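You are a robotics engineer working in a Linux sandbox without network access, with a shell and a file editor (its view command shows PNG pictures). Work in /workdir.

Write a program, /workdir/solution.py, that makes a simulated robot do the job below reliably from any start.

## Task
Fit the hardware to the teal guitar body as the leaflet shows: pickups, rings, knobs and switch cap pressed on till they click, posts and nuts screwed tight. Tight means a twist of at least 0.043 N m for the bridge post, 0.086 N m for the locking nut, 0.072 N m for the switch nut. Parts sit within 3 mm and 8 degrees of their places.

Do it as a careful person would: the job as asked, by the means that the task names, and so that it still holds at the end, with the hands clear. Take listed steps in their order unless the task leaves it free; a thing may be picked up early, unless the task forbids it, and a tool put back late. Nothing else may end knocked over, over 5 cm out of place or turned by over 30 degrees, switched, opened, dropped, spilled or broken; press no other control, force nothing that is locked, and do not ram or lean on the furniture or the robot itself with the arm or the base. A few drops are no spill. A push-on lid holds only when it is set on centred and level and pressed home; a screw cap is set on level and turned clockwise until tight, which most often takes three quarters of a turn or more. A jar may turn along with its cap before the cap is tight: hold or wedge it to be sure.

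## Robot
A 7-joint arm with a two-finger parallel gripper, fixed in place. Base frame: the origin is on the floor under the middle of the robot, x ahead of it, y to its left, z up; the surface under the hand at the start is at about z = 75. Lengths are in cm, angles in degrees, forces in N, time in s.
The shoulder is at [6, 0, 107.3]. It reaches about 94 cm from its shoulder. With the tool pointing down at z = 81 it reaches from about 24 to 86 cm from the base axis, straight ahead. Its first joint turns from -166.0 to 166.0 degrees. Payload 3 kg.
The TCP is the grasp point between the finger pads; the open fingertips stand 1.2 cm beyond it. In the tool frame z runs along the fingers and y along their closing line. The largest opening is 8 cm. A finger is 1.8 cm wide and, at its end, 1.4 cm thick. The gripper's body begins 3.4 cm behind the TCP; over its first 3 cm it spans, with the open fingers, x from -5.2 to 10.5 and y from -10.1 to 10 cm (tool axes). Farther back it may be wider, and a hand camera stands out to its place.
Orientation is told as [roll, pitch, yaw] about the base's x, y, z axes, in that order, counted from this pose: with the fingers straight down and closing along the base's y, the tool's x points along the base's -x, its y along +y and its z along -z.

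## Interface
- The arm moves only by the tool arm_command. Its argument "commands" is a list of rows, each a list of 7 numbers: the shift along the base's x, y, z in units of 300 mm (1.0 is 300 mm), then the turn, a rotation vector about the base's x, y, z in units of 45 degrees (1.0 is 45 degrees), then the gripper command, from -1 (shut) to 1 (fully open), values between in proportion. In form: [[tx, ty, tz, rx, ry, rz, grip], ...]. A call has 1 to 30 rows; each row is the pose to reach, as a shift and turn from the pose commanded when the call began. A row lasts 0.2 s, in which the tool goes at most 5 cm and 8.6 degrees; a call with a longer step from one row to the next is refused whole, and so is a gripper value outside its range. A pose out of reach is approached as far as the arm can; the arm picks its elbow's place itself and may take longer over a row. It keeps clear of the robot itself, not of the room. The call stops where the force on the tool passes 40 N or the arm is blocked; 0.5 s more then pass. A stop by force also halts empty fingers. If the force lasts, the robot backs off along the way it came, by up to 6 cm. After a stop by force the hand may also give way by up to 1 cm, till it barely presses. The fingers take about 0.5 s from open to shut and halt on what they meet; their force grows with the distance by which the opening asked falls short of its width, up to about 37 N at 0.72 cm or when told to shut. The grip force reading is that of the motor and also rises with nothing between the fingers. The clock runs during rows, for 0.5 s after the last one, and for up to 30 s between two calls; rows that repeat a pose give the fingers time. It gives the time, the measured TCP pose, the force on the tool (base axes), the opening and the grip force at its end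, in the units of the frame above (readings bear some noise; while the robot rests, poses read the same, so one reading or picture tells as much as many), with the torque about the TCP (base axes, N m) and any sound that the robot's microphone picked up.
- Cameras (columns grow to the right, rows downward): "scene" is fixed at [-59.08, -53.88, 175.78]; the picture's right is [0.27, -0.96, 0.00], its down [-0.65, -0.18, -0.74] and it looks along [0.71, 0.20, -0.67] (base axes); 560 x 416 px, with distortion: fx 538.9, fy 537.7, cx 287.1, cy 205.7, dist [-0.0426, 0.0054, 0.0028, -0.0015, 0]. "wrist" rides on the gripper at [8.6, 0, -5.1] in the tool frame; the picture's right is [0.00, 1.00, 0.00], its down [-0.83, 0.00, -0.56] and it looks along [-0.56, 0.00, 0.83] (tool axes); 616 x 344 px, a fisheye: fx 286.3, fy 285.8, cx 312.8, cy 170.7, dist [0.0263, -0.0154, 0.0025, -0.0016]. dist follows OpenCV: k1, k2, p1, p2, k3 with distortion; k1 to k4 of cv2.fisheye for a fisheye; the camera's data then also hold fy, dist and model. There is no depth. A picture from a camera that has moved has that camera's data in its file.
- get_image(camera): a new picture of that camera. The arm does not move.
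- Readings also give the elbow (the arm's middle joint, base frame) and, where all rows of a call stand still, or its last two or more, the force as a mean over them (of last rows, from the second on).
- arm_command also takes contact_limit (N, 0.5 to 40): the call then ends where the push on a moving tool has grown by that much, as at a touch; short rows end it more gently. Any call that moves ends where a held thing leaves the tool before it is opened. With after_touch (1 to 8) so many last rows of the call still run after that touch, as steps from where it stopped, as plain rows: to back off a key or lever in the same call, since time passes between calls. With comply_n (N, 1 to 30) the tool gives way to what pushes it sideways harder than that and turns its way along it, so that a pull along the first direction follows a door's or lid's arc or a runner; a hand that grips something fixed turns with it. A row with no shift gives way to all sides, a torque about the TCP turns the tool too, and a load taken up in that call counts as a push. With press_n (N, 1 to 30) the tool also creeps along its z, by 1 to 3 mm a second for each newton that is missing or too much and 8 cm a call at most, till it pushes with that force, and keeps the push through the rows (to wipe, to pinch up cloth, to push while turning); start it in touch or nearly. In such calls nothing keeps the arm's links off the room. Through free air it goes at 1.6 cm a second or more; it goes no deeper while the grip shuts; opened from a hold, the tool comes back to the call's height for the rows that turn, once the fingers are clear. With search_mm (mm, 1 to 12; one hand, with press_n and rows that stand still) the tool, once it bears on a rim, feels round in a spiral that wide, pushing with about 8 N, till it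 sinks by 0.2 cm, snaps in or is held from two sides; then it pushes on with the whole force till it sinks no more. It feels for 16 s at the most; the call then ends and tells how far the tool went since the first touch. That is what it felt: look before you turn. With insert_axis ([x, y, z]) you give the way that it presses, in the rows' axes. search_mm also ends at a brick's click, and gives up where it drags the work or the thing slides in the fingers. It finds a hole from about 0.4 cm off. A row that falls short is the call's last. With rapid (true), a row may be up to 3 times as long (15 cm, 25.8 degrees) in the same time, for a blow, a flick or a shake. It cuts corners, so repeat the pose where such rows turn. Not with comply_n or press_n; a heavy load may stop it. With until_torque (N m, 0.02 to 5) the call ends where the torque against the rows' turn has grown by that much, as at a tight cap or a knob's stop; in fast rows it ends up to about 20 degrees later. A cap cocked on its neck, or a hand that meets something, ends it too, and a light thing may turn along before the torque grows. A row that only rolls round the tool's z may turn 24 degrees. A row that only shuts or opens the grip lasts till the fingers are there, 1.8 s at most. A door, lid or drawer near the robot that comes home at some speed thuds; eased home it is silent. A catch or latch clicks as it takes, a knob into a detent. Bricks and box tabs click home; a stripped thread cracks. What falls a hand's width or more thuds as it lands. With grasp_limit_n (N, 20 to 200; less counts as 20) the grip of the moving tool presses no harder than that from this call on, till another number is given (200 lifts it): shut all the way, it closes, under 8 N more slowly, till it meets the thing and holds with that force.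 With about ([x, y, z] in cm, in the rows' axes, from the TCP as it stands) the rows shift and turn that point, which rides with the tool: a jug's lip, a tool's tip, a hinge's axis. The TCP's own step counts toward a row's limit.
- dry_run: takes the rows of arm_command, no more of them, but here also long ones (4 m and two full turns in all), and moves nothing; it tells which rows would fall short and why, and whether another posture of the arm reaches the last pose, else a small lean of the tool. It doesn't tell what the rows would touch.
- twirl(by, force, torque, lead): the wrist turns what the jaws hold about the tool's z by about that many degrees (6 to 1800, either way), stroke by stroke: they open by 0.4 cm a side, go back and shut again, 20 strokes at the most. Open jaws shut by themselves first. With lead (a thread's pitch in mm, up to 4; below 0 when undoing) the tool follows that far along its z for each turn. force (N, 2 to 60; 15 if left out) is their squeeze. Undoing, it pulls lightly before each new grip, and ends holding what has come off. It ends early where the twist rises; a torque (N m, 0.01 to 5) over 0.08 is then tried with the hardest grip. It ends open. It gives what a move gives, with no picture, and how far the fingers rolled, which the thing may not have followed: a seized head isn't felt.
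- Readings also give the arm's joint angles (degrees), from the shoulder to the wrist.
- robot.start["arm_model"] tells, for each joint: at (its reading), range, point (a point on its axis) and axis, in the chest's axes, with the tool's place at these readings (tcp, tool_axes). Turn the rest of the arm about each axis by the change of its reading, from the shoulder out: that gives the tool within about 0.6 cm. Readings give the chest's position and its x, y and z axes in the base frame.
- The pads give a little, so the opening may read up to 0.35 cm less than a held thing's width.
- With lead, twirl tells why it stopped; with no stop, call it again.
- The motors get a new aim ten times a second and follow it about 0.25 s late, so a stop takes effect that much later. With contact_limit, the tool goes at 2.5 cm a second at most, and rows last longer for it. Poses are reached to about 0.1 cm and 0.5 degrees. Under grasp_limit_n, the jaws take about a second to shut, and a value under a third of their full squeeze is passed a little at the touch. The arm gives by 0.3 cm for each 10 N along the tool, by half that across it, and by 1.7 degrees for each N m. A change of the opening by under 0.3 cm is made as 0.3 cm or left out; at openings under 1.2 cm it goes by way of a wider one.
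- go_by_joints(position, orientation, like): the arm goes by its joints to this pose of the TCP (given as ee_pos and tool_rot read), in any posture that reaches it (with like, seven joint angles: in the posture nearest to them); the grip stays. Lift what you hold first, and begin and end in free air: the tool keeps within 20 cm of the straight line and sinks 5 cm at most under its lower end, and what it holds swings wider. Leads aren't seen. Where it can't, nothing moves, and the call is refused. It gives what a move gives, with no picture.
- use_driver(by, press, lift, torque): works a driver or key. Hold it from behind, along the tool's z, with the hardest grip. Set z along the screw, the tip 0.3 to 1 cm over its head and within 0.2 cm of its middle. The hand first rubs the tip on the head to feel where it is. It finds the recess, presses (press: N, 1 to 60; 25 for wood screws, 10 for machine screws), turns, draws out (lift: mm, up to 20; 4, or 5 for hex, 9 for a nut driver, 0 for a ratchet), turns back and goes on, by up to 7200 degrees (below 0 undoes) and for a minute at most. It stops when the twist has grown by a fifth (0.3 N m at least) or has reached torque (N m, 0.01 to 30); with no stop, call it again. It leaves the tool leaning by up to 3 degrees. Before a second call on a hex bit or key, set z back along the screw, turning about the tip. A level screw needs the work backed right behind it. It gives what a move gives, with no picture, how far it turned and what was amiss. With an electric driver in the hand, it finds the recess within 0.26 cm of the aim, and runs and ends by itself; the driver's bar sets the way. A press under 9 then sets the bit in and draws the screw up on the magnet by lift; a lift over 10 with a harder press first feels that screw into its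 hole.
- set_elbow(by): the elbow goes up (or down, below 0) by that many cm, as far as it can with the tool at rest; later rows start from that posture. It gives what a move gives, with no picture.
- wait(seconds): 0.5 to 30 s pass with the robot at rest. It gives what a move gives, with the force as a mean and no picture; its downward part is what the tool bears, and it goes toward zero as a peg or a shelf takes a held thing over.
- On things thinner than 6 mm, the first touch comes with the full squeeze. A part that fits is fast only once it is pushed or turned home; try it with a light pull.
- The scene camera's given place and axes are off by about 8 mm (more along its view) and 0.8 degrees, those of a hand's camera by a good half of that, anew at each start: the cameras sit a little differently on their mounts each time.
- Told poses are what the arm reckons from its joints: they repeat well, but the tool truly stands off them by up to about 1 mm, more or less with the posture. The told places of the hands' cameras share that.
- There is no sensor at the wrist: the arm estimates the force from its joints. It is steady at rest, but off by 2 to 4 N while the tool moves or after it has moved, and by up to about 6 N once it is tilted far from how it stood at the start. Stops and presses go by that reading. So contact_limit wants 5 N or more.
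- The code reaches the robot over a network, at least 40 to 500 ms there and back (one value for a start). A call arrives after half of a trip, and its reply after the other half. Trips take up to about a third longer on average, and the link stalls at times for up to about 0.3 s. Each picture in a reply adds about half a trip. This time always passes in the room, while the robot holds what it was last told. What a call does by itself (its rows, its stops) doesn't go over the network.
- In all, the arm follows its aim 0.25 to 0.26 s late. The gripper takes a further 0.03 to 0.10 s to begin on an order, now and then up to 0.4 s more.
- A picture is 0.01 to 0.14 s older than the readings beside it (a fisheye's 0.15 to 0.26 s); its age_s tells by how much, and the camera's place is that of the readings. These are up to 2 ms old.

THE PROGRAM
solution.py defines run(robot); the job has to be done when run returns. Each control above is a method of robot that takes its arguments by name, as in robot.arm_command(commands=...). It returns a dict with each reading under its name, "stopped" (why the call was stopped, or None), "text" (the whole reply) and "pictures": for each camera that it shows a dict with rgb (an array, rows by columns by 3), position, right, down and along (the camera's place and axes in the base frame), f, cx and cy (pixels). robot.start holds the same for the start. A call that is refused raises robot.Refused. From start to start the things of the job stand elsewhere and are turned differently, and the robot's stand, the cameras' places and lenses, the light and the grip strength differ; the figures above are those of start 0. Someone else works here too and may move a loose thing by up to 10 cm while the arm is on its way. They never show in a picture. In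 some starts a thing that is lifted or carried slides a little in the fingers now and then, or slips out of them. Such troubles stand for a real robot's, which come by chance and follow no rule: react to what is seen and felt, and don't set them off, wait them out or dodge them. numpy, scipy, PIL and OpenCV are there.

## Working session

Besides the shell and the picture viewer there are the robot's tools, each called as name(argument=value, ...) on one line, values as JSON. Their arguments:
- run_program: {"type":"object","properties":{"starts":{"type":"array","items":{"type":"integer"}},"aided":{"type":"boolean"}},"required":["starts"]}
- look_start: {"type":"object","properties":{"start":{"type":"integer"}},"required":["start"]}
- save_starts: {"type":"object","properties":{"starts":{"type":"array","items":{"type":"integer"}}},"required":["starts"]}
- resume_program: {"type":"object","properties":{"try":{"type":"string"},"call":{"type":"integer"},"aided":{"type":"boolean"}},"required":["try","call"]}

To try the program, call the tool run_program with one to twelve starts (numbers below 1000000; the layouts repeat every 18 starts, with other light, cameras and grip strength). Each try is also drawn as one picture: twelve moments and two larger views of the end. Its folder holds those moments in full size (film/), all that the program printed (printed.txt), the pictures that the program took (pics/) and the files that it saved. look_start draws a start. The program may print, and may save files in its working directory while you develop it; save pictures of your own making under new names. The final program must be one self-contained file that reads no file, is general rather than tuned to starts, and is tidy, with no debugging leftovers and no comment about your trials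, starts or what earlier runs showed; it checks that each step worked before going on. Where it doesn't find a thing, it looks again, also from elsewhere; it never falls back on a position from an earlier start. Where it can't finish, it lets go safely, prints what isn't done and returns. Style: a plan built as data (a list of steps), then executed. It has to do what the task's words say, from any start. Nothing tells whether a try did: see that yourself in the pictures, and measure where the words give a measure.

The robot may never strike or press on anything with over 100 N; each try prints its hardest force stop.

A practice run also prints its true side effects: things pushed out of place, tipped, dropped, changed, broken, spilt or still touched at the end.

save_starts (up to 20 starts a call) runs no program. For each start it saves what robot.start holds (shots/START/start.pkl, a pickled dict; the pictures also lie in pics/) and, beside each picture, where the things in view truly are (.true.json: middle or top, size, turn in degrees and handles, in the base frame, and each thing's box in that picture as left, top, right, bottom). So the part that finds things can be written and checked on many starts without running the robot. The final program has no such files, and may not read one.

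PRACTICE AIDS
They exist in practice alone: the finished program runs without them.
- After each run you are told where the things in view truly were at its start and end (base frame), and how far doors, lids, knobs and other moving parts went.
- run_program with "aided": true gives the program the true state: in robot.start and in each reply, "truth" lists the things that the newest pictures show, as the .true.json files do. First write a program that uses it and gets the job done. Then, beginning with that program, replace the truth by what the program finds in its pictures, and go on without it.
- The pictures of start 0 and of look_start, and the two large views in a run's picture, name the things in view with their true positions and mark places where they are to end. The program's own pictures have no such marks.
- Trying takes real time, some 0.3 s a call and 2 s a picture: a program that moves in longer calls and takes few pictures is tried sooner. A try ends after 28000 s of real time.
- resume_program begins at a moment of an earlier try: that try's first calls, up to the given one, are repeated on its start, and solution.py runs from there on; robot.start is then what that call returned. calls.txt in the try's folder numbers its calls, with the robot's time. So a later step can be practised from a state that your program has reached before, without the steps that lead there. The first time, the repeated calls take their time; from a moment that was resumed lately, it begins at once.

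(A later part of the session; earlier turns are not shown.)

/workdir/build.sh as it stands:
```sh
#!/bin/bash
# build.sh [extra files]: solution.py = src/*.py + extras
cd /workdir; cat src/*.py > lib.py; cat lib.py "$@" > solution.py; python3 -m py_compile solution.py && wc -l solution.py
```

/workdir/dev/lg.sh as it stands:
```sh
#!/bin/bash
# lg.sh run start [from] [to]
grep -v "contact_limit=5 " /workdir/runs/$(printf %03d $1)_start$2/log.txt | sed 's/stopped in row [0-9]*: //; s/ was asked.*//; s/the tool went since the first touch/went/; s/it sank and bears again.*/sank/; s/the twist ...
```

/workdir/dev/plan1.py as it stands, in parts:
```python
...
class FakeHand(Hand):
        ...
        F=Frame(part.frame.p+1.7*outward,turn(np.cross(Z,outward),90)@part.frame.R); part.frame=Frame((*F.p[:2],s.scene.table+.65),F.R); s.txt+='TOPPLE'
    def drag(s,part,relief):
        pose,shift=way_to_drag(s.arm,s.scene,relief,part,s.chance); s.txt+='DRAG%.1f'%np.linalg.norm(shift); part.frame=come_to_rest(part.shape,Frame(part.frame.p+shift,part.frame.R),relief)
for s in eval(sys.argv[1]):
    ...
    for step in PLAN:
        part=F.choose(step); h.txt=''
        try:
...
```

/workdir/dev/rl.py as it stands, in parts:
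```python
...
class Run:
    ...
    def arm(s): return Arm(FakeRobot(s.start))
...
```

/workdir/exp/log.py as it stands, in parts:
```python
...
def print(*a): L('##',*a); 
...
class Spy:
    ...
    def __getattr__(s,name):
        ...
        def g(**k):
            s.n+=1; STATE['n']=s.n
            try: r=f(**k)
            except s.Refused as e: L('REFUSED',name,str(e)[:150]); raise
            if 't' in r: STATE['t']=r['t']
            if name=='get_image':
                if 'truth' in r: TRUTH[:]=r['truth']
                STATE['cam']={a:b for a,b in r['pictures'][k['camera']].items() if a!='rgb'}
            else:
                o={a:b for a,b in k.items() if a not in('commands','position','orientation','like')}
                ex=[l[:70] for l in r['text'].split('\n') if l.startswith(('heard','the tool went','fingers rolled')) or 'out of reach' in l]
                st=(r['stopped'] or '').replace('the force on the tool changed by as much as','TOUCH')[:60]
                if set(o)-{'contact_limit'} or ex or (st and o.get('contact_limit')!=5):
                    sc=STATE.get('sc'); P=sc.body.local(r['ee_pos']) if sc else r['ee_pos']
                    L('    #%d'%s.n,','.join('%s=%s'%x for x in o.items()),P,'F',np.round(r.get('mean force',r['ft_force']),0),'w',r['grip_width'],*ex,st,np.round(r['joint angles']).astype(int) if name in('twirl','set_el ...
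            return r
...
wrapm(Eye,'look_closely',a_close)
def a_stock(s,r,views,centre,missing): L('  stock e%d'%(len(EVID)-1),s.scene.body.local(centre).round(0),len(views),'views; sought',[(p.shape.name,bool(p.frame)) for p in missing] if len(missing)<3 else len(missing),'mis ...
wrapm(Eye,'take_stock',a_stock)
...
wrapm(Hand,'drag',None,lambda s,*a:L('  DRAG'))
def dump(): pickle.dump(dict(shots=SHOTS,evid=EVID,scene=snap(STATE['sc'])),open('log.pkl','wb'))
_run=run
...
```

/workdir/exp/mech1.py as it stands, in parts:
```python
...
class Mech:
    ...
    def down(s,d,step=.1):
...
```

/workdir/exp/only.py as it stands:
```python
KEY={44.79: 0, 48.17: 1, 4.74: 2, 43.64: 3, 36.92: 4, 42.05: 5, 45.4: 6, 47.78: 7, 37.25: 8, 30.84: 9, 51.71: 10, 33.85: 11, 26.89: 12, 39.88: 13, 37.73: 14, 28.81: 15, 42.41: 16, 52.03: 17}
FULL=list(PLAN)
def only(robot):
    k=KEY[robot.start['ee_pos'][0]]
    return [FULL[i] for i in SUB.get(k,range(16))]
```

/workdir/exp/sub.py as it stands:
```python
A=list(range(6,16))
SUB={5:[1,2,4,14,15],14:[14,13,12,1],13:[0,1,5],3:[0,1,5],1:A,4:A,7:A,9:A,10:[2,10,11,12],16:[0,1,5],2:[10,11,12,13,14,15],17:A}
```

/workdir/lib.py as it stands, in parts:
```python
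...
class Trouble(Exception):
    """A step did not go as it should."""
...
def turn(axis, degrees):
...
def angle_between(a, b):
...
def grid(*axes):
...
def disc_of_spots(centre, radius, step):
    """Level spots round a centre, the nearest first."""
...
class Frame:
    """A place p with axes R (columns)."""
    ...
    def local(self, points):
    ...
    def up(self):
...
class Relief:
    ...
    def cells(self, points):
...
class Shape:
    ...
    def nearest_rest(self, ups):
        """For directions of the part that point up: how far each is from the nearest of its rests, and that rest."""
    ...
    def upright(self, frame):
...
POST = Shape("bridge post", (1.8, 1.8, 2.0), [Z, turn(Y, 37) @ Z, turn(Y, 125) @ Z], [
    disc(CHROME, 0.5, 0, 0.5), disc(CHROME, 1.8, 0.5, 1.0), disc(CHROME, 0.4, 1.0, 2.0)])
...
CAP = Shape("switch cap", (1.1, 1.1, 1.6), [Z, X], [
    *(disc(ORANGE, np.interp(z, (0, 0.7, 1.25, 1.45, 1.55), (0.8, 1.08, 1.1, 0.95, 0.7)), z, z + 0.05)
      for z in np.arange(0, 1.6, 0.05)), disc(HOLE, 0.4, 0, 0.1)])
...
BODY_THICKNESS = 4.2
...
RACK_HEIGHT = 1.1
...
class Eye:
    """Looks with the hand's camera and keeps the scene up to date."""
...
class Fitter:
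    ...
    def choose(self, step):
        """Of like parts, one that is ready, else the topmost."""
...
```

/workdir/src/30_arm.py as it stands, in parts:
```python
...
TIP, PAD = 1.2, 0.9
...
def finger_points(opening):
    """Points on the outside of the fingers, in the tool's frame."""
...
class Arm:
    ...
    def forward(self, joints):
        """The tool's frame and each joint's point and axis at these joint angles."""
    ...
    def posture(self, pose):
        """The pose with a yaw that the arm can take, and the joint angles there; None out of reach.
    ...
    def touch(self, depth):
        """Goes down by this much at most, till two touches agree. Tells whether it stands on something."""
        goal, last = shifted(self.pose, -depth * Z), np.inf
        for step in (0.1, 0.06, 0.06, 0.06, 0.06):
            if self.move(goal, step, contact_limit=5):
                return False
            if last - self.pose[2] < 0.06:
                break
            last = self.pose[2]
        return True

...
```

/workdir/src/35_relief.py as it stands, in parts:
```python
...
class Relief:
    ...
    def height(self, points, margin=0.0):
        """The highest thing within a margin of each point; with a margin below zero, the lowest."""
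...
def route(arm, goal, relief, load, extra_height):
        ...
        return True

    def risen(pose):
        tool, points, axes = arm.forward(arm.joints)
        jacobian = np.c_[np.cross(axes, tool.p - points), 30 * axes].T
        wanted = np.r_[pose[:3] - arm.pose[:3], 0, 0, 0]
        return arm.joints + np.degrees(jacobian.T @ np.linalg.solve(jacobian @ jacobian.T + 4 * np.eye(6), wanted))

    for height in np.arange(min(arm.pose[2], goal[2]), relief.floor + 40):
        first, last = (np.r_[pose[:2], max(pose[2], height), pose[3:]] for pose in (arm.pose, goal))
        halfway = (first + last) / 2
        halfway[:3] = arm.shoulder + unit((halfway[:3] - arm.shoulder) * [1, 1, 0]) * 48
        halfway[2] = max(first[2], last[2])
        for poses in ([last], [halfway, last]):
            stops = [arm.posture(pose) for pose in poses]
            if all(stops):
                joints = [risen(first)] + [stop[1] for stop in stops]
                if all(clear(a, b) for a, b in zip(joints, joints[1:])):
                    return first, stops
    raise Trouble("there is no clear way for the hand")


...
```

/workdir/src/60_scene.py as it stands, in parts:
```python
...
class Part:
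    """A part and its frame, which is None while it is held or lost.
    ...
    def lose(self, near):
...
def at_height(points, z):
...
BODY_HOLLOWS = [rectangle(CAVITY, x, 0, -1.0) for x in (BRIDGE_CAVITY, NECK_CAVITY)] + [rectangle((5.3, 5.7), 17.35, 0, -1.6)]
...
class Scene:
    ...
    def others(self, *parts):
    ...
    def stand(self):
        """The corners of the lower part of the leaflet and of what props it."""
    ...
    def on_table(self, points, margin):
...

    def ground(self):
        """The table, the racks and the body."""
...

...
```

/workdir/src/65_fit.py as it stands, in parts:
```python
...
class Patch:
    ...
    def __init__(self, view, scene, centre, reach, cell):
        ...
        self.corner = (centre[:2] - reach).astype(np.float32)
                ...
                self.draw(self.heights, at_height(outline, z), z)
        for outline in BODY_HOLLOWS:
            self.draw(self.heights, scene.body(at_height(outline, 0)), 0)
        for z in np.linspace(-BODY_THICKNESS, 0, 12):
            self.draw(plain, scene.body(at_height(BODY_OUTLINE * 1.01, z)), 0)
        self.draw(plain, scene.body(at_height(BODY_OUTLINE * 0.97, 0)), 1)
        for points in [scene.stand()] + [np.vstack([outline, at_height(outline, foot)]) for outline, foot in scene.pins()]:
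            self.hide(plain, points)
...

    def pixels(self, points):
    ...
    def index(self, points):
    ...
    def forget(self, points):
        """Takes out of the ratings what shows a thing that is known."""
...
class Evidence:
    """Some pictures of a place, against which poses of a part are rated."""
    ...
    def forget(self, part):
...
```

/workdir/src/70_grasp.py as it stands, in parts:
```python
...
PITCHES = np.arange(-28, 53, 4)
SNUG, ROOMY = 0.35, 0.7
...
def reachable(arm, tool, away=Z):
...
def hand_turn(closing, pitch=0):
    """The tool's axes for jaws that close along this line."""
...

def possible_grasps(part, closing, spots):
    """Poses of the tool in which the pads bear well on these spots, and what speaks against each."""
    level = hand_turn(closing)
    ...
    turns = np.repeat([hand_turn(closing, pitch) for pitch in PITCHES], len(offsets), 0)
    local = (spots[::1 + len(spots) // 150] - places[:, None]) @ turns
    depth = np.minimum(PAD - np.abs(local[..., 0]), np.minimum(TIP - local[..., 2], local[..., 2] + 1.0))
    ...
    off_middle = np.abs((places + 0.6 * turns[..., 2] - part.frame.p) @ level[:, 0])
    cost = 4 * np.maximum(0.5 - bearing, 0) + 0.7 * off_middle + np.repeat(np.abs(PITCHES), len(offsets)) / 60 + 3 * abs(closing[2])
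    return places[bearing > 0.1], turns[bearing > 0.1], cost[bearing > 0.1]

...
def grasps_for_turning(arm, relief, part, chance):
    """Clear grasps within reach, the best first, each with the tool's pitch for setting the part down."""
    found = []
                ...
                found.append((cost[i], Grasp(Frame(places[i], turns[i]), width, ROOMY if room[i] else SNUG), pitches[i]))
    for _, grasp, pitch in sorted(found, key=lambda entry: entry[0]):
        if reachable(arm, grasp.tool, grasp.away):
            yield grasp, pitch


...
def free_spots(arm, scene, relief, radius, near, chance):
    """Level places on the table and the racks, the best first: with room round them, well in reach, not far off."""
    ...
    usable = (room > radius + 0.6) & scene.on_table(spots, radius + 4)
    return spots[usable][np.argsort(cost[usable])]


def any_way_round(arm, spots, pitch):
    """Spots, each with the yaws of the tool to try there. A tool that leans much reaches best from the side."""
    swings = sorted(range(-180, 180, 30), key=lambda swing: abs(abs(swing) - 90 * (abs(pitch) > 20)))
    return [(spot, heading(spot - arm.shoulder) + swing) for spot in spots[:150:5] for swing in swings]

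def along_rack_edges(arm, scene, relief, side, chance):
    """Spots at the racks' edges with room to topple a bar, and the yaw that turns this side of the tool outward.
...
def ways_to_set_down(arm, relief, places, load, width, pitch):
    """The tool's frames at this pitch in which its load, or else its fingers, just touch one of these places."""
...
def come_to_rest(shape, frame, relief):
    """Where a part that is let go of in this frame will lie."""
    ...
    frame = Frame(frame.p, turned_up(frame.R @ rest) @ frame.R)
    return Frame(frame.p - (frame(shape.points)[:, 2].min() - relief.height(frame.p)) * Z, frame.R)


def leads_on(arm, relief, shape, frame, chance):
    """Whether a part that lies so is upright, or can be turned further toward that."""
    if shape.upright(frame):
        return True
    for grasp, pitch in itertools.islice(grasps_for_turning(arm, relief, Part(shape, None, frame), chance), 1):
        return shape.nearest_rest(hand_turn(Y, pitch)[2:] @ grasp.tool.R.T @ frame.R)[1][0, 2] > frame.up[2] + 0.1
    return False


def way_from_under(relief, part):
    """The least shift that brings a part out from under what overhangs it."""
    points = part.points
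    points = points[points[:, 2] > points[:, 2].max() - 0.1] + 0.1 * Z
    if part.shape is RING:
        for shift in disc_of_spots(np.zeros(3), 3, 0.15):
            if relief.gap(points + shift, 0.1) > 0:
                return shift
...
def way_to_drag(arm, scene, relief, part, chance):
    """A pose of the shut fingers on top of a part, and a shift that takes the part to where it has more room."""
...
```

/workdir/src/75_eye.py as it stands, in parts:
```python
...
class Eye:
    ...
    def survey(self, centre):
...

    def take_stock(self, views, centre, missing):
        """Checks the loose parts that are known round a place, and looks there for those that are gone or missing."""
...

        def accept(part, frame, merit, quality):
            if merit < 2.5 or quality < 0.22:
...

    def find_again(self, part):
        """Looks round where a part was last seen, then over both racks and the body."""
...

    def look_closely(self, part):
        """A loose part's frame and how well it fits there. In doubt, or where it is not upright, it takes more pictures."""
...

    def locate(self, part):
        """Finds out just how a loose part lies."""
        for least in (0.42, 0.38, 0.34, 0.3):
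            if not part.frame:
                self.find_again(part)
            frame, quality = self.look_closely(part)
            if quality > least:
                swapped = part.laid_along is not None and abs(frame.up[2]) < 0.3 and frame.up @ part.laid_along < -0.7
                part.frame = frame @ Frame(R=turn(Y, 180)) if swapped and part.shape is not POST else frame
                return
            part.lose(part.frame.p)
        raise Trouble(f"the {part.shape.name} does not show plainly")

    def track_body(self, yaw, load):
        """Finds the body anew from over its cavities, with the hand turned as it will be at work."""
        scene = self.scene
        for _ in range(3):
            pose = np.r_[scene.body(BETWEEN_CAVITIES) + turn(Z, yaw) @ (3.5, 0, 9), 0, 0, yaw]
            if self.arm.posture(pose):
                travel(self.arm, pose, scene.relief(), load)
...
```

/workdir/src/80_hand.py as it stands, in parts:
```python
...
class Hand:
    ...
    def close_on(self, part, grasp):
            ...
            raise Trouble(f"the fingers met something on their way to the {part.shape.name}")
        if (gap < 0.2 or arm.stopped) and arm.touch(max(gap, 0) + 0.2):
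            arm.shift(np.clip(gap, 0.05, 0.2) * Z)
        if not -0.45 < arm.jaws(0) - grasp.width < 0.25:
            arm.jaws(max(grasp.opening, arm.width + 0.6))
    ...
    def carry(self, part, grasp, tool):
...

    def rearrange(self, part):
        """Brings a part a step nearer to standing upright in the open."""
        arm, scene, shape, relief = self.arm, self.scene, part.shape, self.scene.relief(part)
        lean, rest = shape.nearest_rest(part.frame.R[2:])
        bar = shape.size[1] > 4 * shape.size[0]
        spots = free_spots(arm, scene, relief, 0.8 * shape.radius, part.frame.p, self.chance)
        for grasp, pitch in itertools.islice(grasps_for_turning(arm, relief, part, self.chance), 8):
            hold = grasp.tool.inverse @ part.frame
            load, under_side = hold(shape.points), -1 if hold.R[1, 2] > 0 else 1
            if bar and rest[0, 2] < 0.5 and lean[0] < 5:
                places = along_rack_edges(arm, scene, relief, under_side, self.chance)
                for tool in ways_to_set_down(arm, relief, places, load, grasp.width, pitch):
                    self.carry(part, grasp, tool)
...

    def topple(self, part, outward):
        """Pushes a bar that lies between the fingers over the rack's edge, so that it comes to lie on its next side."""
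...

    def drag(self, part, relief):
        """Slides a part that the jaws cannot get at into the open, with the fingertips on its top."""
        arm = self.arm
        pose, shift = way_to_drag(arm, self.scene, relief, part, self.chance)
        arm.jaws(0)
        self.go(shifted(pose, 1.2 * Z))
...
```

```bash
cd /workdir; cat > /tmp/ed.py <<'E'
def sub(p,a,b):
    p='/workdir/'+p; s=open(p).read(); assert s.count(a)==1,(p,a,s.count(a)); open(p,'w').write(s.replace(a,b))
def between(p,a,b,new):
    p='/workdir/'+p; s=open(p).read(); assert s.count(a)==1,(p,a,s.count(a)); i=s.index(a); j=s.index(b,i) if b else len(s); open(p,'w').write(s[:i]+new+s[j:])
E
cat > /tmp/e1.py <<'E'
from ed import *
G='src/70_grasp.py'
between(G,'def possible_grasps','    local = (spots','''def possible_grasps(part, closing, width, spots):
    """Poses of the tool in which the pads bear well on these spots, and what speaks against each.

    At each pitch, one of the depths has the fingertips just clear of the part's lowest level.
    """
    level, turns = hand_turn(closing), np.array([hand_turn(closing, pitch) for pitch in PITCHES])
    reach = np.abs((spots - part.frame.p) @ level[:, 0]).max() + PAD
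    offsets = grid(np.linspace(-reach, reach, 25), [0], 0.14 * np.arange(-18, 5)) @ level.T
    lowest = part.frame.p[2] + (finger_points(width + 2 * SNUG) @ turns[:, 2].T).min(0)
    deepest = (part.points[:, 2].min() + 0.13 - lowest) / level[2, 2]
    places = part.frame.p + (offsets + (deepest % 0.14)[:, None, None] * level[:, 2]).reshape(-1, 3)
    turns = np.repeat(turns, len(offsets), 0)
''')
sub(G,'''    cost = 4 * np.maximum(0.5 - bearing, 0) + 0.7 * off_middle + np.repeat(np.abs(PITCHES), len(offsets)) / 60 + 3 * abs(closing[2])
''','''    cost = (np.interp(bearing, (0.1, 0.25, 0.5), (6, 1, 0)) + 0.7 * off_middle + 3 * abs(closing[2]) +
            np.repeat(np.abs(PITCHES), len(offsets)) / 60)
''')
sub(G,'possible_grasps(part, closing, spots)\n        snug','possible_grasps(part, closing, width, spots)\n        snug')
sub(G,'''the best first, each with the tool's pitch for setting the part down."""''','''the best first: what speaks against it, the grasp, the pitch for setting down."""''')
sub(G,'''    for _, grasp, pitch in sorted(found, key=lambda entry: entry[0]):
        if reachable(arm, grasp.tool, grasp.away):
            yield grasp, pitch
''','''    found.sort(key=lambda entry: entry[0])
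    return itertools.islice((entry for entry in found if reachable(arm, entry[1].tool, entry[1].away)), 12)
''')
sub(G,'''    return spots[usable][np.argsort(cost[usable])]
''','''    spots, apart = spots[usable][np.argsort(cost[usable])], []
    while len(spots) and len(apart) < 30:
        apart.append(spots[0])
        spots = spots[np.linalg.norm(spots - spots[0], axis=1) > 3]
    return apart
''')
sub(G,'for spot in spots[:150:5] for swing','for spot in spots for swing')
sub(G,'''    return Frame(frame.p - (frame(shape.points)[:, 2].min() - relief.height(frame.p)) * Z, frame.R)
''','''    return Frame(frame.p - (frame(shape.points)[:, 2].min() - relief.height(frame.p)) * Z, frame.R)


def has_to_topple(part):
    """Whether it is a bar, too long to be taken by its ends, that lies flat on a wrong side."""
    lean, rest = part.shape.nearest_rest(part.frame.R[2:])
    return part.shape.size[1] > 4 * part.shape.size[0] and rest[0, 2] < 0.5 and lean[0] < 5


def way_to_topple(arm, scene, relief, part, chance):
    """A grasp of a bar, the tool's frame for setting it at a rack's edge, and the way to push it; None if none is found."""
    for _, grasp, pitch in grasps_for_turning(arm, relief, part, chance):
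        hold = grasp.tool.inverse @ part.frame
        under_side = -1 if hold.R[1, 2] > 0 else 1
        places = along_rack_edges(arm, scene, relief, under_side, chance)
        for tool in ways_to_set_down(arm, relief, places, hold(part.shape.points), grasp.width, pitch):
            return grasp, tool, under_side * tool.R[:, 1]
    return None
''')
between(G,'def leads_on','def way_from_under','''def work_left(arm, scene, relief, part, chance):
    """What speaks against the next move for a part that lies so."""
    if part.shape.upright(part.frame):
        return 0
    if has_to_topple(part):
        return 0 if way_to_topple(arm, scene, relief, part, chance) else np.inf
    return next(grasps_for_turning(arm, relief, part, chance), [np.inf])[0]


def way_to_turn(arm, scene, relief, part, chance):
    """A grasp, and the tool's frame for setting the part down where it is best off; None if none is found."""
    spots = free_spots(arm, scene, relief, 0.8 * part.shape.radius, part.frame.p, chance)
    for _, grasp, pitch in grasps_for_turning(arm, relief, part, chance):
        hold, rated = grasp.tool.inverse @ part.frame, []
        tools = ways_to_set_down(arm, relief, any_way_round(arm, spots, pitch), hold(part.shape.points), grasp.width, pitch)
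        for tool in itertools.islice(tools, 0, 60, 2):
            laid = Part(part.shape, part.side, come_to_rest(part.shape, tool @ hold, relief))
            rated.append((work_left(arm, scene, relief, laid, chance) + len(rated) / 20, tool))
            if rated[-1][0] < 4.5:
                break
        if rated:
            return grasp, min(rated, key=lambda entry: entry[0])[1]
    return None


''')
H='src/80_hand.py'
between(H,'    def rearrange','    def topple','''    def rearrange(self, part):
        """Brings a part a step nearer to standing upright in the open."""
        situation = self.arm, self.scene, self.scene.relief(part), part, self.chance
        if has_to_topple(part) and (way := way_to_topple(*situation)):
            self.carry(part, *way[:2])
            self.topple(part, way[2])
        elif way := way_to_turn(*situation):
            self.carry(part, *way)
        else:
            self.drag(part, *way_to_drag(*situation))

''')
sub(H,'def drag(self, part, relief):','def drag(self, part, pose, shift):')
sub(H,'''        pose, shift = way_to_drag(arm, self.scene, relief, part, self.chance)
''','')
sub(H,'''        if (gap < 0.2 or arm.stopped) and arm.touch(max(gap, 0) + 0.2):
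            arm.shift(np.clip(gap, 0.05, 0.2) * Z)
''','''        if gap < 0.2 or arm.stopped:
            arm.shift((np.clip(gap, 0.06, 0.2) if arm.touch(max(gap, 0) + 0.5) else 0.5) * Z)
''')
sub('src/30_arm.py','for step in (0.1, 0.06, 0.06, 0.06, 0.06):','for step in (0.08, 0.05, 0.05, 0.05, 0.05):')
R='src/35_relief.py'
between(R,'    def risen(pose):','    for height in np.arange(min','''    def toward(joints, pose):
        tool, points, axes = arm.forward(joints)
        jacobian = np.c_[np.cross(axes, tool.p - points), 30 * axes].T
        wanted = np.r_[pose[:3] - tool.p, 30 * cv2.Rodrigues(arm.tool.R @ tool.R.T)[0].ravel()]
        return joints + np.degrees(jacobian.T @ np.linalg.solve(jacobian @ jacobian.T + 4 * np.eye(6), wanted))

    risen = arm.joints
''')
sub(R,'''        halfway = (first + last) / 2
''','''        risen, halfway = toward(risen, first), (first + last) / 2
''')
sub(R,'[risen(first)]','[risen]')
sub('src/65_fit.py','''        for points in [scene.stand()]''','''        for outline in BODY_HOLLOWS:
            cv2.polylines(plain, [np.stack(self.pixels(scene.body(at_height(outline, 0))), -1)], True, 0, int(0.2 / cell))
        for points in [scene.stand()]''')
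Y='src/75_eye.py'
between(Y,'    def take_stock','        def accept','''    def take_stock(self, views, centre, missing, on_body=False, decoys=()):
        """Checks the loose parts that are known round a place, and looks there for those that are gone or missing."""
        scene = self.scene
        centre = np.r_[centre[:2], scene.table + (BODY_THICKNESS if on_body else RACK_HEIGHT) + 0.3]
        known = [part for part in scene.others() if not part.seat and np.linalg.norm(part.frame.p - centre) < 17]
        evidence = Evidence(views, scene, centre, 24, 0.1, *known)
        for decoy in decoys:
            evidence.forget(decoy)
        spots = disc_of_spots(centre, 22, 0.5)
        spots = spots[scene.on_table(spots, 0) & (evidence.relief.height(spots) < scene.table + 7) & (on_body | ~scene.on_body(spots))]

''')
between(Y,'    def find_again','    def look_closely','''    def sightings(self, part, decoys):
        """Puts a part at one place after another where it may be: as known, near there, on the racks, on the body."""
        scene = self.scene
        if part.frame:
            yield
        places = [(scene.racks[part.side].p, False), (scene.body.p, True), (scene.racks[-part.side].p, False)]
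        if part.last_seen is not None:
            places.insert(0, (part.last_seen, scene.on_body(part.last_seen)))
        for centre, on_body in places:
            views = self.survey(centre)
            for _ in range(2):
                self.take_stock(views, centre, [part], on_body, decoys)
                if not part.frame:
                    break
                yield

''')
between(Y,'    def locate','    def track_body','''    def locate(self, part):
        """Finds out just how a loose part lies. A doubtful sighting counts only if there is no better one anywhere."""
        shape, doubtful = part.shape, {}
        for _ in self.sightings(part, doubtful):
            frame, quality = self.look_closely(part)
            if quality > 0.5:
                break
            doubtful[Part(shape, part.side, frame)] = quality
            part.lose(part.frame.p)
        else:
            if max(doubtful.values(), default=0) < 0.35:
                raise Trouble(f"the {shape.name} is nowhere to be seen")
            frame = max(doubtful, key=doubtful.get).frame
        if part.laid_along is not None and shape is not POST and abs(frame.up[2]) < 0.3 and frame.up @ part.laid_along < -0.7:
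            frame = frame @ Frame(R=turn(Y, 180))
        rested = come_to_rest(shape, frame, self.scene.ground())
        part.frame = rested if angle_between(rested.up, frame.up) < 1 and abs(rested.p[2] - frame.p[2]) < 0.25 else frame

''')
sub('src/60_scene.py','''    def ground(self):''','''    def on_body(self, points):
        return self.ground().height(points, 0.4) > self.table + 2.4

    def ground(self):''')
L='exp/log.py'
sub(L,"(st and o.get('contact_limit')!=5)","(st and o.get('contact_limit')!=5) or 'passed' in st")
sub(L,"def a_stock(s,r,views,centre,missing)","def a_stock(s,r,views,centre,missing,*a)")
sub(L,"def dump():","""_route=route
def route(arm,goal,*a):
    try: return _route(arm,goal,*a)
    except Trouble: L('  NOROUTE',arm.pose.tolist(),arm.joints.tolist(),goal.round(2).tolist(),a[2]); raise
def dump():""")
sub('dev/lg.sh','grep -v "contact_limit=5 " ','cat ')
sub('dev/plan1.py','''    def drag(s,part,relief):
        pose,shift=way_to_drag(s.arm,s.scene,relief,part,s.chance); s.txt''','''    def drag(s,part,pose,shift):
        relief=s.scene.relief(part); s.txt''')
sub('dev/plan1.py',"            try:" if 0 else "        part=F.choose(step); h.txt=''","        part=F.choose(step); h.txt=''; r=come_to_rest(part.shape,part.frame,sc.ground()); part.frame=r if angle_between(r.up,part.frame.up)<1 and abs(r.p[2]-part.frame.p[2])<.25 else part.frame")
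E
cd /tmp && python3 e1.py && cd /workdir && ./build.sh exp/log.py exp/only.py exp/sub.py; cd dev; export OMP_NUM_THREADS=1; (timeout 550 python3 plan1.py "range(0,9)" > /tmp/a.txt 2>&1 &  timeout 550 python3 plan1.py "range(9,18)" > /tmp/b.txt 2>&1; wait); cat /tmp/a.txt /tmp/b.txt
```

```text
2133 solution.py
0 10s [0, 0, 0] chromeP 15(0>-11 w3.8); blackP 17(0>-15 w3.8); ring 11(7>-3 w4.6); scap 90(51>-27 w1.1); knob 179(-27>51 w2.5) 89(51>-27 w2.5)
1 31s [0, 0, 0] post 36(0>35 w1.8); blackP 0(-23>-23 w3.8); ring 18(7>11 w4.6); scap 90(15>0 w1.6) 89(51>-27 w1.1)
2 57s [0, 0, 0] post 125(0>0 w1.8) 124(-23>51 w1.8) 36(31>-3 w1.8); ring 13(-7>0 w4.6); ring 166(0>3 w4.6); scap 89(0>0 w1.6) 89(51>-27 w1.1); knob 36(-19>15 w2.5); knob 37(0>35 w2.5)
3 175s [0, 0, 0] bridge 89DRAG2.5 90(0>0 w1.3)TOPPLE 0DRAG3.5; blackP 0(-7>-7 w3.8); scap 90(-3>0 w1.6) 90(51>-27 w1.1); knob 31(31>0 w2.5); knob 179(0>0 w2.5) 179(-27>51 w2.5) 89(51>-27 w2.5)
4 71s [0, 0, 0] tailpiece 12(-3>7 w1.8); locking nut 179(51>-27 w1.6) 89(51>-27 w1.6); bridge 12(0>0 w1.3); scap 89(0>0 w1.6) 89(51>-27 w1.1); knob 42(-3>35 w2.5); knob 90(51>-27 w2.5)
5 5s [0, 12, 0] locking nut 0(0>0 w1.6); scap 90(-27>51 w1.1); knob 33(27>-3 w2.5)
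6 4s [0, 0, 0] blackP 0(-15>-15 w3.8); ring 14(0>-3 w4.6); scap 89(51>-27 w1.1); knob 42(-3>39 w2.5)
7 7s [0, 0, 0] post 37DRAG2.5 37(31>-3 w1.8); bridge 0(3>3 w1.3); chromeP 17(0>-11 w7.0); blackP 20(0>-19 w7.0); scap 89(51>-27 w1.1); knob 40(39>0 w2.5)
8 39s [0, 0, 0] tailpiece 0(0>0 w1.8); locking nut 89(0>0 w1.6) 89(51>-27 w1.6); chromeP 19(11>3 w3.8); scap 90(51>-27 w1.1)
9 194s [0, 0, 0] locking nut 179(0>0 w1.6) 179(51>-27 w1.6) 89(51>-27 w1.6); locking nut 0(0>0 w1.6); snut 90(0>0 w0.7) 89(51>-27 w1.8); scap 89(0>0 w1.6) 90(51>-27 w1.1); knob 39(19>-19 w2.5); knob 89(51>-27 w2.5)
10 12s [0, 0, 0] tailpiece 0DRAG1.5 0DRAG1.5 0DRAG10.0 0(0>0 w1.8); bridge 16(11>0 w1.3); chromeP 26(0>0 w3.8); blackP 17(-7>-15 w3.8); scap 89(-27>51 w1.1); knob 90(0>0 w1.4) 89(51>-27 w2.5); knob 37(35>0 w2.5)
11 7s [0, 0, 0] locking nut 0(0>0 w1.6); bridge 90(15>15 w1.3)TOPPLE 0(0>0 w1.3); blackP 13(0>11 w3.8); snut 38(3>43 w1.8); scap 90(51>-27 w1.1)
12 9s [0, 0, 0] post 37(27>-7 w1.8); tailpiece 14(0>-11 w1.8); locking nut 0(0>0 w1.6); blackP 14(0>11 w3.8); scap 89(51>-27 w1.1); knob 38(39>0 w2.5); knob 37(11>47 w2.5)
13 40s [0, 0, 0] post 44(-3>39 w1.8); post 124(-23>51 w1.8) 36(-7>27 w1.8); locking nut 0(0>0 w1.6); locking nut 0(0>0 w1.6); bridge 179(-7>-7 w1.3)TOPPLE 90(0>0 w1.3)TOPPLE 0(0>0 w1.3); blackP 17(19>35 w7.0); scap 89(0>0 w1.6) 89(51>-27 w1.1)
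14 7s [12, 12, 0] post 36(0>35 w1.8); bridge 15(11>0 w1.3); blackP 15(0>15 w3.8); snut 0(0>0 w1.8); scap 90(-27>51 w1.1); knob 41(-7>31 w2.5)
15 12s [0, 0, 0] post 36(31>-3 w1.8); locking nut 179(-27>51 w1.6) 89(51>-27 w1.6); bridge 11(0>0 w1.3); blackP 17(0>15 w3.8); ring 0(0>0 w4.6); snut 44(15>-27 w1.8); scap 90(51>-27 w1.1); knob 40(35>-3 w2.5)
16 6s [0, 0, 0] post 124(-23>51 w1.8) 36(31>-3 w1.8); tailpiece 12(0>-11 w1.8); bridge 0DRAG3.5; scap 89(-27>51 w1.1); knob 41(-3>35 w2.5)
17 9s [0, 0, 0] tailpiece 13(0>-7 w1.8); chromeP 24(23>0 w7.0); ring 13(-11>0 w4.6); snut 134(7>-27 w1.8); scap 89(51>-27 w1.1); knob 89(0>0 w2.5) 90(51>-27 w2.5); knob 37(39>3 w2.5)
```

```bash
cd /workdir; cat > /tmp/e2.py <<'E'
from ed import *
G='src/70_grasp.py'
sub(G,'''    return next(grasps_for_turning(arm, relief, part, chance), [np.inf])[0]''','''    beyond_one_move = max(angle_between(part.frame.up, Z) - 90, 0) / 10
    return next(grasps_for_turning(arm, relief, part, chance), [np.inf])[0] - beyond_one_move''')
sub(G,'islice(tools, 0, 60, 2)','islice(tools, 0, 48, 2)')
sub(G,'if rated[-1][0] < 4.5:','if min(cost for cost, _ in rated) < 4.5 + len(rated) / 8:')
sub(G,'laid, chance) + len(rated) / 20, tool))','laid, chance), tool))')
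E
cd /tmp && python3 e2.py && cd /workdir && ./build.sh exp/log.py exp/only.py exp/sub.py; cd dev; export OMP_NUM_THREADS=1; cat > t2.py <<'E'
from rl import *
for s in (1,10):
  R=Run(19,s); sc=R.scene(0); eye=Eye.__new__(Eye); eye.scene=sc; t0=time.time()
  eye.take_stock(R.views(0),sc.racks[1].p,[p for p in sc.parts if p.side==1])
  print([(p.shape.name,sc.body.local(p.frame.p).round(1).tolist()) for p in sc.parts if p.frame],time.time()-t0)
E
(timeout 550 python3 plan1.py "[2,3,4,9]" > /tmp/a.txt 2>&1 &  timeout 550 python3 t2.py > /tmp/b.txt 2>&1; wait); cat /tmp/a.txt /tmp/b.txt
```

```text
2134 solution.py
2 26s [0, 0, 0] post 125(0>0 w1.8) 124(-23>51 w1.8) 36(-7>27 w1.8); ring 13(7>0 w4.6); ring 166(0>3 w4.6); scap 89(0>0 w1.6) 89(51>-27 w1.1); knob 36(19>-15 w2.5); knob 37(0>35 w2.5)
3 30s [0, 0, 0] bridge 89DRAG2.5 90(0>0 w1.3)TOPPLE 0DRAG3.5; blackP 0(-7>-7 w3.8); scap 90(-3>0 w1.6) 90(51>-27 w1.1); knob 31(31>0 w2.5); knob 179(0>0 w2.5) 179(51>-27 w2.5) 89(51>-27 w2.5)
4 24s [0, 0, 0] tailpiece 12(-3>7 w1.8); locking nut 179(51>-27 w1.6) 89(-27>51 w1.6); bridge 12(0>0 w1.3); scap 89(0>0 w1.6) 89(51>-27 w1.1); knob 42(-3>35 w2.5); knob 90(-27>51 w2.5)
9 52s [0, 0, 0] locking nut 179(0>0 w1.6) 179(51>-27 w1.6) 89(51>-27 w1.6); locking nut 0(0>0 w1.6); snut 90(0>0 w0.7) 89(-27>51 w1.8); scap 89(0>0 w1.6) 90(51>-27 w1.1); knob 39(19>-19 w2.5); knob 89(51>-27 w2.5)
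[('switch cap', [24.5, -11.3, -3.6]), ('black pickup', [41.1, -14.7, -1.9]), ('chrome pickup', [31.9, -10.7, -1.9]), ('pickup ring', [34.9, 2.3, -2.7]), ('pickup ring', [43.7, 7.8, -2.8]), ('switch plate', [39.5, 7.5, -2.0]), ('switch nut', [27.0, 8.5, -2.6])] 23.290106058120728
[('switch cap', [32.4, 8.0, -2.6]), ('black pickup', [42.2, -16.0, -2.3]), ('chrome pickup', [43.4, 8.0, -2.4]), ('pickup ring', [43.0, -5.0, -2.7]), ('pickup ring', [29.8, -14.8, -2.7]), ('switch plate', [40.6, 1.7, -2.0]), ('switch nut', [27.7, -1.0, -2.6])] 22.688194274902344
```

```bash
cd /workdir; echo "SUB={k:[12] for k in range(18)}" > exp/sub.py; ./build.sh exp/log.py exp/only.py exp/sub.py
```

```text
2133 solution.py
```

run_program(starts=[10,14,4], aided=true)

```text
start 10: the program ran to its end; ended at 200 s after 101 calls; force stops 0; side effects: none; picture: runs/020_start10/film.png
truly, at the start (base frame, cm): teal guitar body middle [47.6, 12.5, 78.2], turned -90.0 degrees; tailpiece middle [47.7, -11.2, 75.5], turned 92.0 degrees; bridge middle [40.3, -29.7, 76.7], turned 151.0 degrees; switch plate middle [45.9, 52.0, 77.2], turned -100.0 degrees; bridge post middle [63.5, -13.2, 76.0], turned -46.0 degrees; bridge post middle [33.4, -16.1, 76.0], turned 130.0 degrees; locking nut middle [56.0, -15.9, 76.7], turned 10.0 degrees; locking nut middle [38.8, -15.2, 76.7], turned -106.0 degrees; chrome pickup middle [39.6, 54.8, 76.8], turned -10.0 degrees; black pickup middle [63.5, 53.4, 77.0], turned 108.0 degrees; pickup ring middle [62.4, 41.3, 76.5], turned -100.0 degrees; pickup ring middle [52.6, 54.4, 76.5], turned -170.0 degrees; switch nut middle [48.6, 39.1, 76.5], turned -1.0 degrees; switch cap middle [39.5, 43.8, 76.7], turned 119.0 degrees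; control knob middle [40.7, -22.4, 76.8], turned -5.0 degrees; control knob middle [58.4, -30.2, 76.3], turned -108.0 degrees
truly, at the end (base frame, cm): teal guitar body middle [47.6, 12.5, 78.2], turned -90.0 degrees; tailpiece middle [47.7, -11.2, 75.5], turned 92.0 degrees; bridge middle [40.3, -29.7, 76.7], turned 151.0 degrees; switch plate middle [45.9, 52.0, 77.2], turned -100.0 degrees; bridge post middle [63.5, -13.2, 76.0], turned -46.0 degrees; bridge post middle [33.4, -16.1, 76.0], turned 130.0 degrees; locking nut middle [56.0, -15.9, 76.7], turned 10.0 degrees; locking nut middle [38.8, -15.2, 76.7], turned -106.0 degrees; chrome pickup middle [39.6, 54.8, 76.8], turned -10.0 degrees; black pickup middle [63.5, 53.4, 77.0], turned 108.0 degrees; pickup ring middle [62.4, 41.3, 76.5], turned -100.0 degrees; pickup ring middle [52.6, 54.4, 76.5], turned -170.0 degrees; switch nut middle [48.6, 39.1, 76.5], turned -1.0 degrees; switch cap middle [56.0, 26.4, 81.5], turned 104.0 degrees; control knob middle [40.7, -22.4, 76.8], turned -5.0 degrees; control knob middle [58.4, -30.2, 76.3], turned -108.0 degrees
1 fitted, 0 troubles; END cpu 56 real 308

start 14: the program ran to its end; ended at 309 s after 152 calls; force stops 1, the hardest at 40 N; side effects: none; picture: runs/020_start14/film.png
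truly, at the start (base frame, cm): teal guitar body middle [42.6, 7.5, 78.2], turned -90.0 degrees; tailpiece middle [29.3, -22.1, 76.7], turned -140.0 degrees; bridge middle [57.0, -33.2, 76.6], turned 146.0 degrees; switch plate middle [35.0, 45.5, 77.2], turned -90.0 degrees; bridge post middle [51.0, -18.7, 75.9], turned 14.0 degrees; bridge post middle [45.8, -32.9, 77.1], turned -179.0 degrees; locking nut middle [50.5, -35.4, 76.7], turned 58.0 degrees; locking nut middle [41.8, -34.2, 76.7], turned 170.0 degrees; chrome pickup middle [52.7, 36.8, 77.2], turned -90.0 degrees; black pickup middle [58.1, 43.2, 77.1], turned -107.0 degrees; pickup ring middle [43.1, 36.8, 76.5], turned -90.0 degrees; pickup ring middle [43.1, 45.2, 76.5], turned -90.0 degrees; switch nut middle [40.3, 50.3, 75.3], turned 89.0 degrees; switch cap middle [50.4, 43.7, 76.7], turned -83.0 degrees; control knob middle [40.9, -28.1, 76.8], turned 178.0 degrees; control knob middle [44.2, -18.7, 76.3], turned -110.0 degrees
truly, at the end (base frame, cm): teal guitar body middle [42.6, 7.5, 78.2], turned -90.0 degrees; tailpiece middle [29.3, -22.1, 76.7], turned -140.0 degrees; bridge middle [57.0, -33.2, 76.6], turned 146.0 degrees; switch plate middle [35.0, 45.5, 77.2], turned -90.0 degrees; bridge post middle [51.0, -18.7, 75.9], turned 14.0 degrees; bridge post middle [45.8, -32.9, 77.1], turned -179.0 degrees; locking nut middle [50.5, -35.4, 76.7], turned 58.0 degrees; locking nut middle [41.8, -34.2, 76.7], turned 170.0 degrees; chrome pickup middle [52.7, 36.8, 77.2], turned -90.0 degrees; black pickup middle [58.1, 43.2, 77.1], turned -107.0 degrees; pickup ring middle [43.1, 36.8, 76.5], turned -90.0 degrees; pickup ring middle [43.1, 45.2, 76.5], turned -90.0 degrees; switch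 nut middle [40.3, 50.3, 75.3], turned 89.0 degrees; switch cap middle [51.0, 21.4, 81.5], turned 105.0 degrees; control knob middle [40.9, -28.1, 76.8], turned 178.0 degrees; control knob middle [44.2, -18.7, 76.3], turned -110.0 degrees
1 fitted, 1 troubles; END cpu 67 real 403

start 4: the program ran to its end; ended at 537 s after 244 calls; force stops 0; side effects: none; picture: runs/020_start4/film.png
truly, at the start (base frame, cm): teal guitar body middle [52.6, 7.5, 78.2], turned -90.0 degrees; tailpiece middle [50.5, -35.1, 76.6], turned 4.0 degrees; bridge middle [53.9, -18.9, 76.8], turned -120.0 degrees; switch plate middle [44.0, 45.9, 77.2], turned -96.0 degrees; bridge post middle [38.7, -22.4, 76.0], turned -2.0 degrees; bridge post middle [39.0, -29.2, 76.0], turned 58.0 degrees; locking nut middle [45.8, -32.9, 76.7], turned 87.0 degrees; locking nut middle [70.7, -22.4, 75.6], turned 51.0 degrees; chrome pickup middle [61.2, 33.9, 77.2], turned 25.0 degrees; black pickup middle [57.7, 47.0, 77.2], turned -147.0 degrees; pickup ring middle [51.2, 36.4, 76.5], turned -96.0 degrees; pickup ring middle [45.5, 46.6, 76.5], turned 102.0 degrees; switch nut middle [36.2, 46.0, 75.4], turned 88.0 degrees; switch cap middle [41.1, 32.9, 75.5], turned -88.0 degrees; control knob middle [61.9, -22.8, 76.8], turned 11.0 degrees; control knob middle [57.1, -35.5, 76.2], turned 4.0 degrees
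truly, at the end (base frame, cm): teal guitar body middle [52.5, 7.5, 78.2], turned -90.0 degrees; tailpiece middle [50.5, -35.1, 76.6], turned 4.0 degrees; bridge middle [53.9, -18.9, 76.8], turned -120.0 degrees; switch plate middle [44.0, 46.0, 77.2], turned -96.0 degrees; bridge post middle [38.7, -22.4, 76.0], turned -2.0 degrees; bridge post middle [39.0, -29.2, 76.0], turned 58.0 degrees; locking nut middle [45.8, -32.9, 76.7], turned 87.0 degrees; locking nut middle [70.7, -22.4, 75.6], turned 51.0 degrees; chrome pickup middle [61.1, 34.0, 77.2], turned 24.0 degrees; black pickup middle [57.7, 47.1, 77.2], turned -148.0 degrees; pickup ring middle [51.1, 36.5, 76.5], turned -96.0 degrees; pickup ring middle [45.6, 46.7, 76.5], turned 102.0 degrees; switch nut middle [36.2, 46.0, 75.4], turned 88.0 degrees; switch cap middle [61.0, 21.4, 81.5], turned -106.0 degrees; control knob middle [61.9, -22.8, 76.8], turned 11.0 degrees; control knob middle [57.1, -35.5, 76.2], turned 4.0 degrees
1 fitted, 2 troubles; END cpu 123 real 597
```

```bash
cd /workdir; for s in 10 14 4; do dev/lg.sh 20 $s | grep -v "settle\|calibr\|stock e[01] \|set up" | cut -c1-150; done
```

```text
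 30 touch True tips 0.00 
 64 FIT switch cap (15.0, -8.4) call 45 cpu 53
 115 close e3 switch cap at [32.4 8.1 -2.6] r55 tilt 90 TRUE tilt 90 err [ 0.1 -0.1 -0.1] q 1.25
 115 grasp pitch -28 roll 0 w 1.1 open 2.5 part in tool [0.04 0. 1.18]
 130 touch True tips -2.82 
 132 width 0.94
 134 set down at [24.6 10.4 -2.7] r47 pitch 52 tilt 10
 147 touch True tips -3.91 foot -4.26
 165 close e4 switch cap at [24.1 9.9 -3.4] r47 tilt 0 TRUE tilt 0 err [ 0.1 -0.1 0. ] q 1.21
 165 grasp pitch 0 roll 0 w 1.1 open 2.5 part in tool [0. 0. 0.9]
 176 width 0.96
 181 track [0.04 0. ] 0.25 yaw -90 n 87 held true-est [ 0. 0.1 -0.01] tilt 0
 192 touch True tips 2.08 foot 1.57
 192 entered h 1.57 off [ 0.05 -0.05]
 196 #98 contact_limit=22 [15.03 -8.42 3.17] F [2. 0. 2.] w 0.96 heard: snap TOUCH
 198 ## fitted: switch cap
 200 END cpu 56 real 308
 32 touch True tips 0.34 
 34 #18 [5.77 6.8 0.79] F [-1. 2. 2.] w 0.0 the force on the tool passed its limit at [108 23 -69 162 68 23 -25]
 34 ## trouble: the force on the tool passed its limit at 40 N 
 67 touch True tips 0.04 
 104 FIT switch cap (15.0, -8.4) call 66 cpu 51
 154 close e3 switch cap at [37.4 -7.7 -2.5] r62 tilt 90 TRUE tilt 90 err [ 0.1 -0. 0. ] q 1.21
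 154 grasp pitch 0 roll -0 w 1.1 open 2.5 part in tool [-0. 0. 0.92]
 180 width 0.96
 182 set down at [47. 12.7 -2.7] r58 pitch 0 tilt 90
 193 touch True tips -4.13 foot -4.42
 217 close e5 switch cap at [46.9 12.8 -3.7] r58 tilt 90 TRUE tilt 90 err [ 0.1 -0.1 0. ] q 1.24
 217 grasp pitch 52 roll -0 w 1.1 open 2.5 part in tool [-0.41 -0. 1.14]
 232 touch True tips -3.95 
 234 width 0.96
 237 set down at [46.9 14.6 -2.5] r57 pitch -28 tilt 10
 252 touch True tips -3.84 foot -4.30
 267 close e6 switch cap at [47. 14.2 -3.5] r57 tilt 0 TRUE tilt 0 err [ 0.2 0. -0. ] q 1.23
 267 grasp pitch 0 roll 0 w 1.1 open 2.5 part in tool [0. 0. 0.9]
 282 width 0.96
 289 track [ 0.02 -0.02] 0.04 yaw -90 n 88 held true-est [ 0.01 0. -0.04] tilt 0
 302 touch True tips 2.13 foot 1.58
 302 entered h 1.58 off [0.05 0.05]
 305 #149 contact_limit=22 [15.05 -8.38 3.22] F [-1. -1. 3.] w 0.96 heard: snap TOUCH
 308 ## fitted: switch cap
 309 END cpu 67 real 403
 33 touch True tips -0.03 
 71 FIT switch cap (15.0, -8.4) call 45 cpu 51
 125 close e3 switch cap at [26.4 11.4 -3.6] r48 tilt 90 TRUE tilt 90 err [-0. 0. 0.1] q 1.21
 125 grasp pitch -0 roll -0 w 1.6 open 2.3 part in tool [ 0.98 -0. 0.92]
 141 NOROUTE [42.75, 32.86, 83.45, 0.2, -19.9, 177.3] [64.7, 23.7, -26.3, 126.1, 29.8, 52.3, -160.9] [41.09, 31.94, 78.5, -0.0, 0.0, -90.51] 0
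 141 ## trouble: there is no clear way for the hand
 145 FIT switch cap (15.0, -8.4) call 58 cpu 66
 173 close e5 switch cap at [26.4 11.4 -3.6] r48 tilt 90 TRUE tilt 90 err [-0. 0. 0.] q 1.19
 173 grasp pitch 0 roll -0 w 1.6 open 2.3 part in tool [ 0.87 -0. 0.92]
 203 width 1.41
 205 set down at [33.8 7.9 -1.6] r55 pitch 0 tilt 90
 216 touch True tips -2.87 foot -3.20
 232 close e6 switch cap at [37.7 8.9 -2.2] r58 tilt 170 TRUE tilt 88 err [-1. 6.8 -6.6] q 0.00
 250 stock e7 [34. 9. -3.] 6 views; sought [('switch cap', False)] missing ['switch cap']
 266 #109 [40.07 11.07 12.14] F [-0. -1. -1.] w 8.0 heard: thud 
 271 stock e8 [34. 1. -3.] 6 views; sought [('switch cap', False)] missing ['switch cap']
 294 stock e9 [0. 0. 0.] 6 views; sought [('switch cap', False)] missing ['switch cap']
 313 stock e10 [-32. -1. -3.] 6 views; sought [('switch cap', False)] missing ['switch cap']
 313 ## trouble: the switch cap is nowhere to be seen
 322 FIT switch cap (15.0, -8.4) call 140 cpu 100
 336 stock e11 [34. 9. -3.] 6 views; sought [('switch cap', True)] missing []
 360 close e13 switch cap at [45.1 -1.2 -3.6] r70 tilt 90 TRUE tilt 90 err [-0.2 0.1 0.1] q 1.24
 360 grasp pitch 4 roll 0 w 1.6 open 2.3 part in tool [ 0.81 -0. 0.9 ]
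 388 touch True tips -4.17 
 390 width 1.57
 392 set down at [47.6 10.5 -2.7] r65 pitch 0 tilt 90
 406 touch True tips -4.09 foot -4.27
 432 close e15 switch cap at [48.2 9.4 -3.7] r66 tilt 90 TRUE tilt 90 err [-0.1 0. 0. ] q 1.32
 432 grasp pitch 52 roll -0 w 1.1 open 2.5 part in tool [-0.41 -0. 1.14]
 451 touch True tips -4.02 
 454 width 0.93
 456 set down at [48. 12.7 -2.5] r64 pitch -28 tilt 10
 472 touch True tips -3.64 foot -4.13
 487 close e16 switch cap at [48.2 11.9 -3.5] r64 tilt 0 TRUE tilt 0 err [-0.1 0. -0.1] q 1.12
 487 grasp pitch 0 roll 0 w 1.1 open 2.5 part in tool [0. 0. 0.9]
 501 width 0.96
 507 track [0.06 0. ] 0.01 yaw -90 n 88 held true-est [ 0.05 0.01 -0.05] tilt 0
 520 touch True tips 2.80 foot 2.26
 522 #237 press_n=6,comply_n=2,insert_axis=[0, 0, -1] [15.07 -8.51 3.98] F [-1. 1. 5.] w 0.96 
 525 #238 press_n=5,search_mm=3,insert_axis=[0, 0, -1] [14.89 -8.55 3.37] F [-0. 0. 6.] w 0.96 went: [0.01, -0.19, -0.64] sank
 529 touch True tips 2.16 foot 1.62
 529 entered h 1.62 off [-0.11 -0.14]
 533 #241 contact_limit=22 [14.85 -8.54 3.2 ] F [-0. 0. 2.] w 0.96 heard: snap TOUCH
 536 ## fitted: switch cap
 537 END cpu 123 real 597
```

```bash
cd /workdir; head -8 runs/020_start14/log.txt | cut -c1-250; sed -n 14,22p runs/020_start14/calls.txt; cd dev; cat > t3.py <<'E'
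from rl import *
R=Run(20,4); arm=R.arm(); sc=R.scene(3)
arm.pose=np.array([42.75, 32.86, 83.45, 0.2, -19.9, 177.3]); arm.joints=np.array([64.7, 23.7, -26.3, 126.1, 29.8, 52.3, -160.9]); arm.width=2.3
goal=np.array([41.09, 31.94, 78.5, -0.0, 0.0, -90.51])
for h in (78.5,80,83,86,90,100): 
    p=arm.posture(np.r_[goal[:2],h,goal[3:]]); print(h,p and p[1])
rel=sc.relief()
try: print(route(arm,goal,rel,None,0))
except Trouble as e: print(e)
part=[p for p in sc.parts if p.shape is CAP][0]; rel=sc.relief(part)
img=cv2.cvtColor(np.clip((rel.heights-75)*45,0,255).astype(np.uint8),cv2.COLOR_GRAY2BGR)
r,c=rel.cells(part.points); img[r,c]=(0,0,255); r0,c0=int(r.mean()),int(c.mean())
cv2.imwrite('/workdir/pics/p10.png',cv2.resize(img[r0-70:r0+70,c0-100:c0+100],None,fx=2,fy=2,interpolation=0))
E
OMP_NUM_THREADS=1 python3 t3.py
```

```text
    21   calibration 5 views 368 z 79.31 yaw 89.05
    32    touch True tips 0.34 
    34     #18  [5.77 6.8  0.79] F [-1.  2.  2.] w 0.0 stopped in row 1: the force on the tool passed its limit at  [108  23 -69 162  68  23 -25]
    34 ##   trouble: stopped in row 1: the force on the tool passed its limit at 40 N (the readings are from after the stop); the commanded pose is now the measured one
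    56   calibration 5 views 379 z 79.19 yaw 90.04
    67    touch True tips 0.04 
   104   calibration 10 views 751 z 79.23 yaw 89.90
   104   stock e0 [35. -1. -3.] 6 views; sought 7 missing ['knob', 'knob', 'knob', 'tailpiece', 'bridge', 'locking nut', 'locking nut', 'bridge post', 'bridge post']
14 23.1 s arm_command
15 25.8 s go_by_joints
16 31.1 s arm_command
17 32.4 s arm_command
18 33.7 s arm_command
19 34.8 s arm_command
20 36.7 s arm_command
21 38.9 s go_by_joints
22 40.4 s arm_command
78.5 [ 76.27  26.15 -28.48 138.98  35.41  21.39 107.33]
80 [ 79.55  24.12 -32.2  139.69  33.76  23.16 108.62]
83 None
86 None
90 None
100 None
there is no clear way for the hand
```

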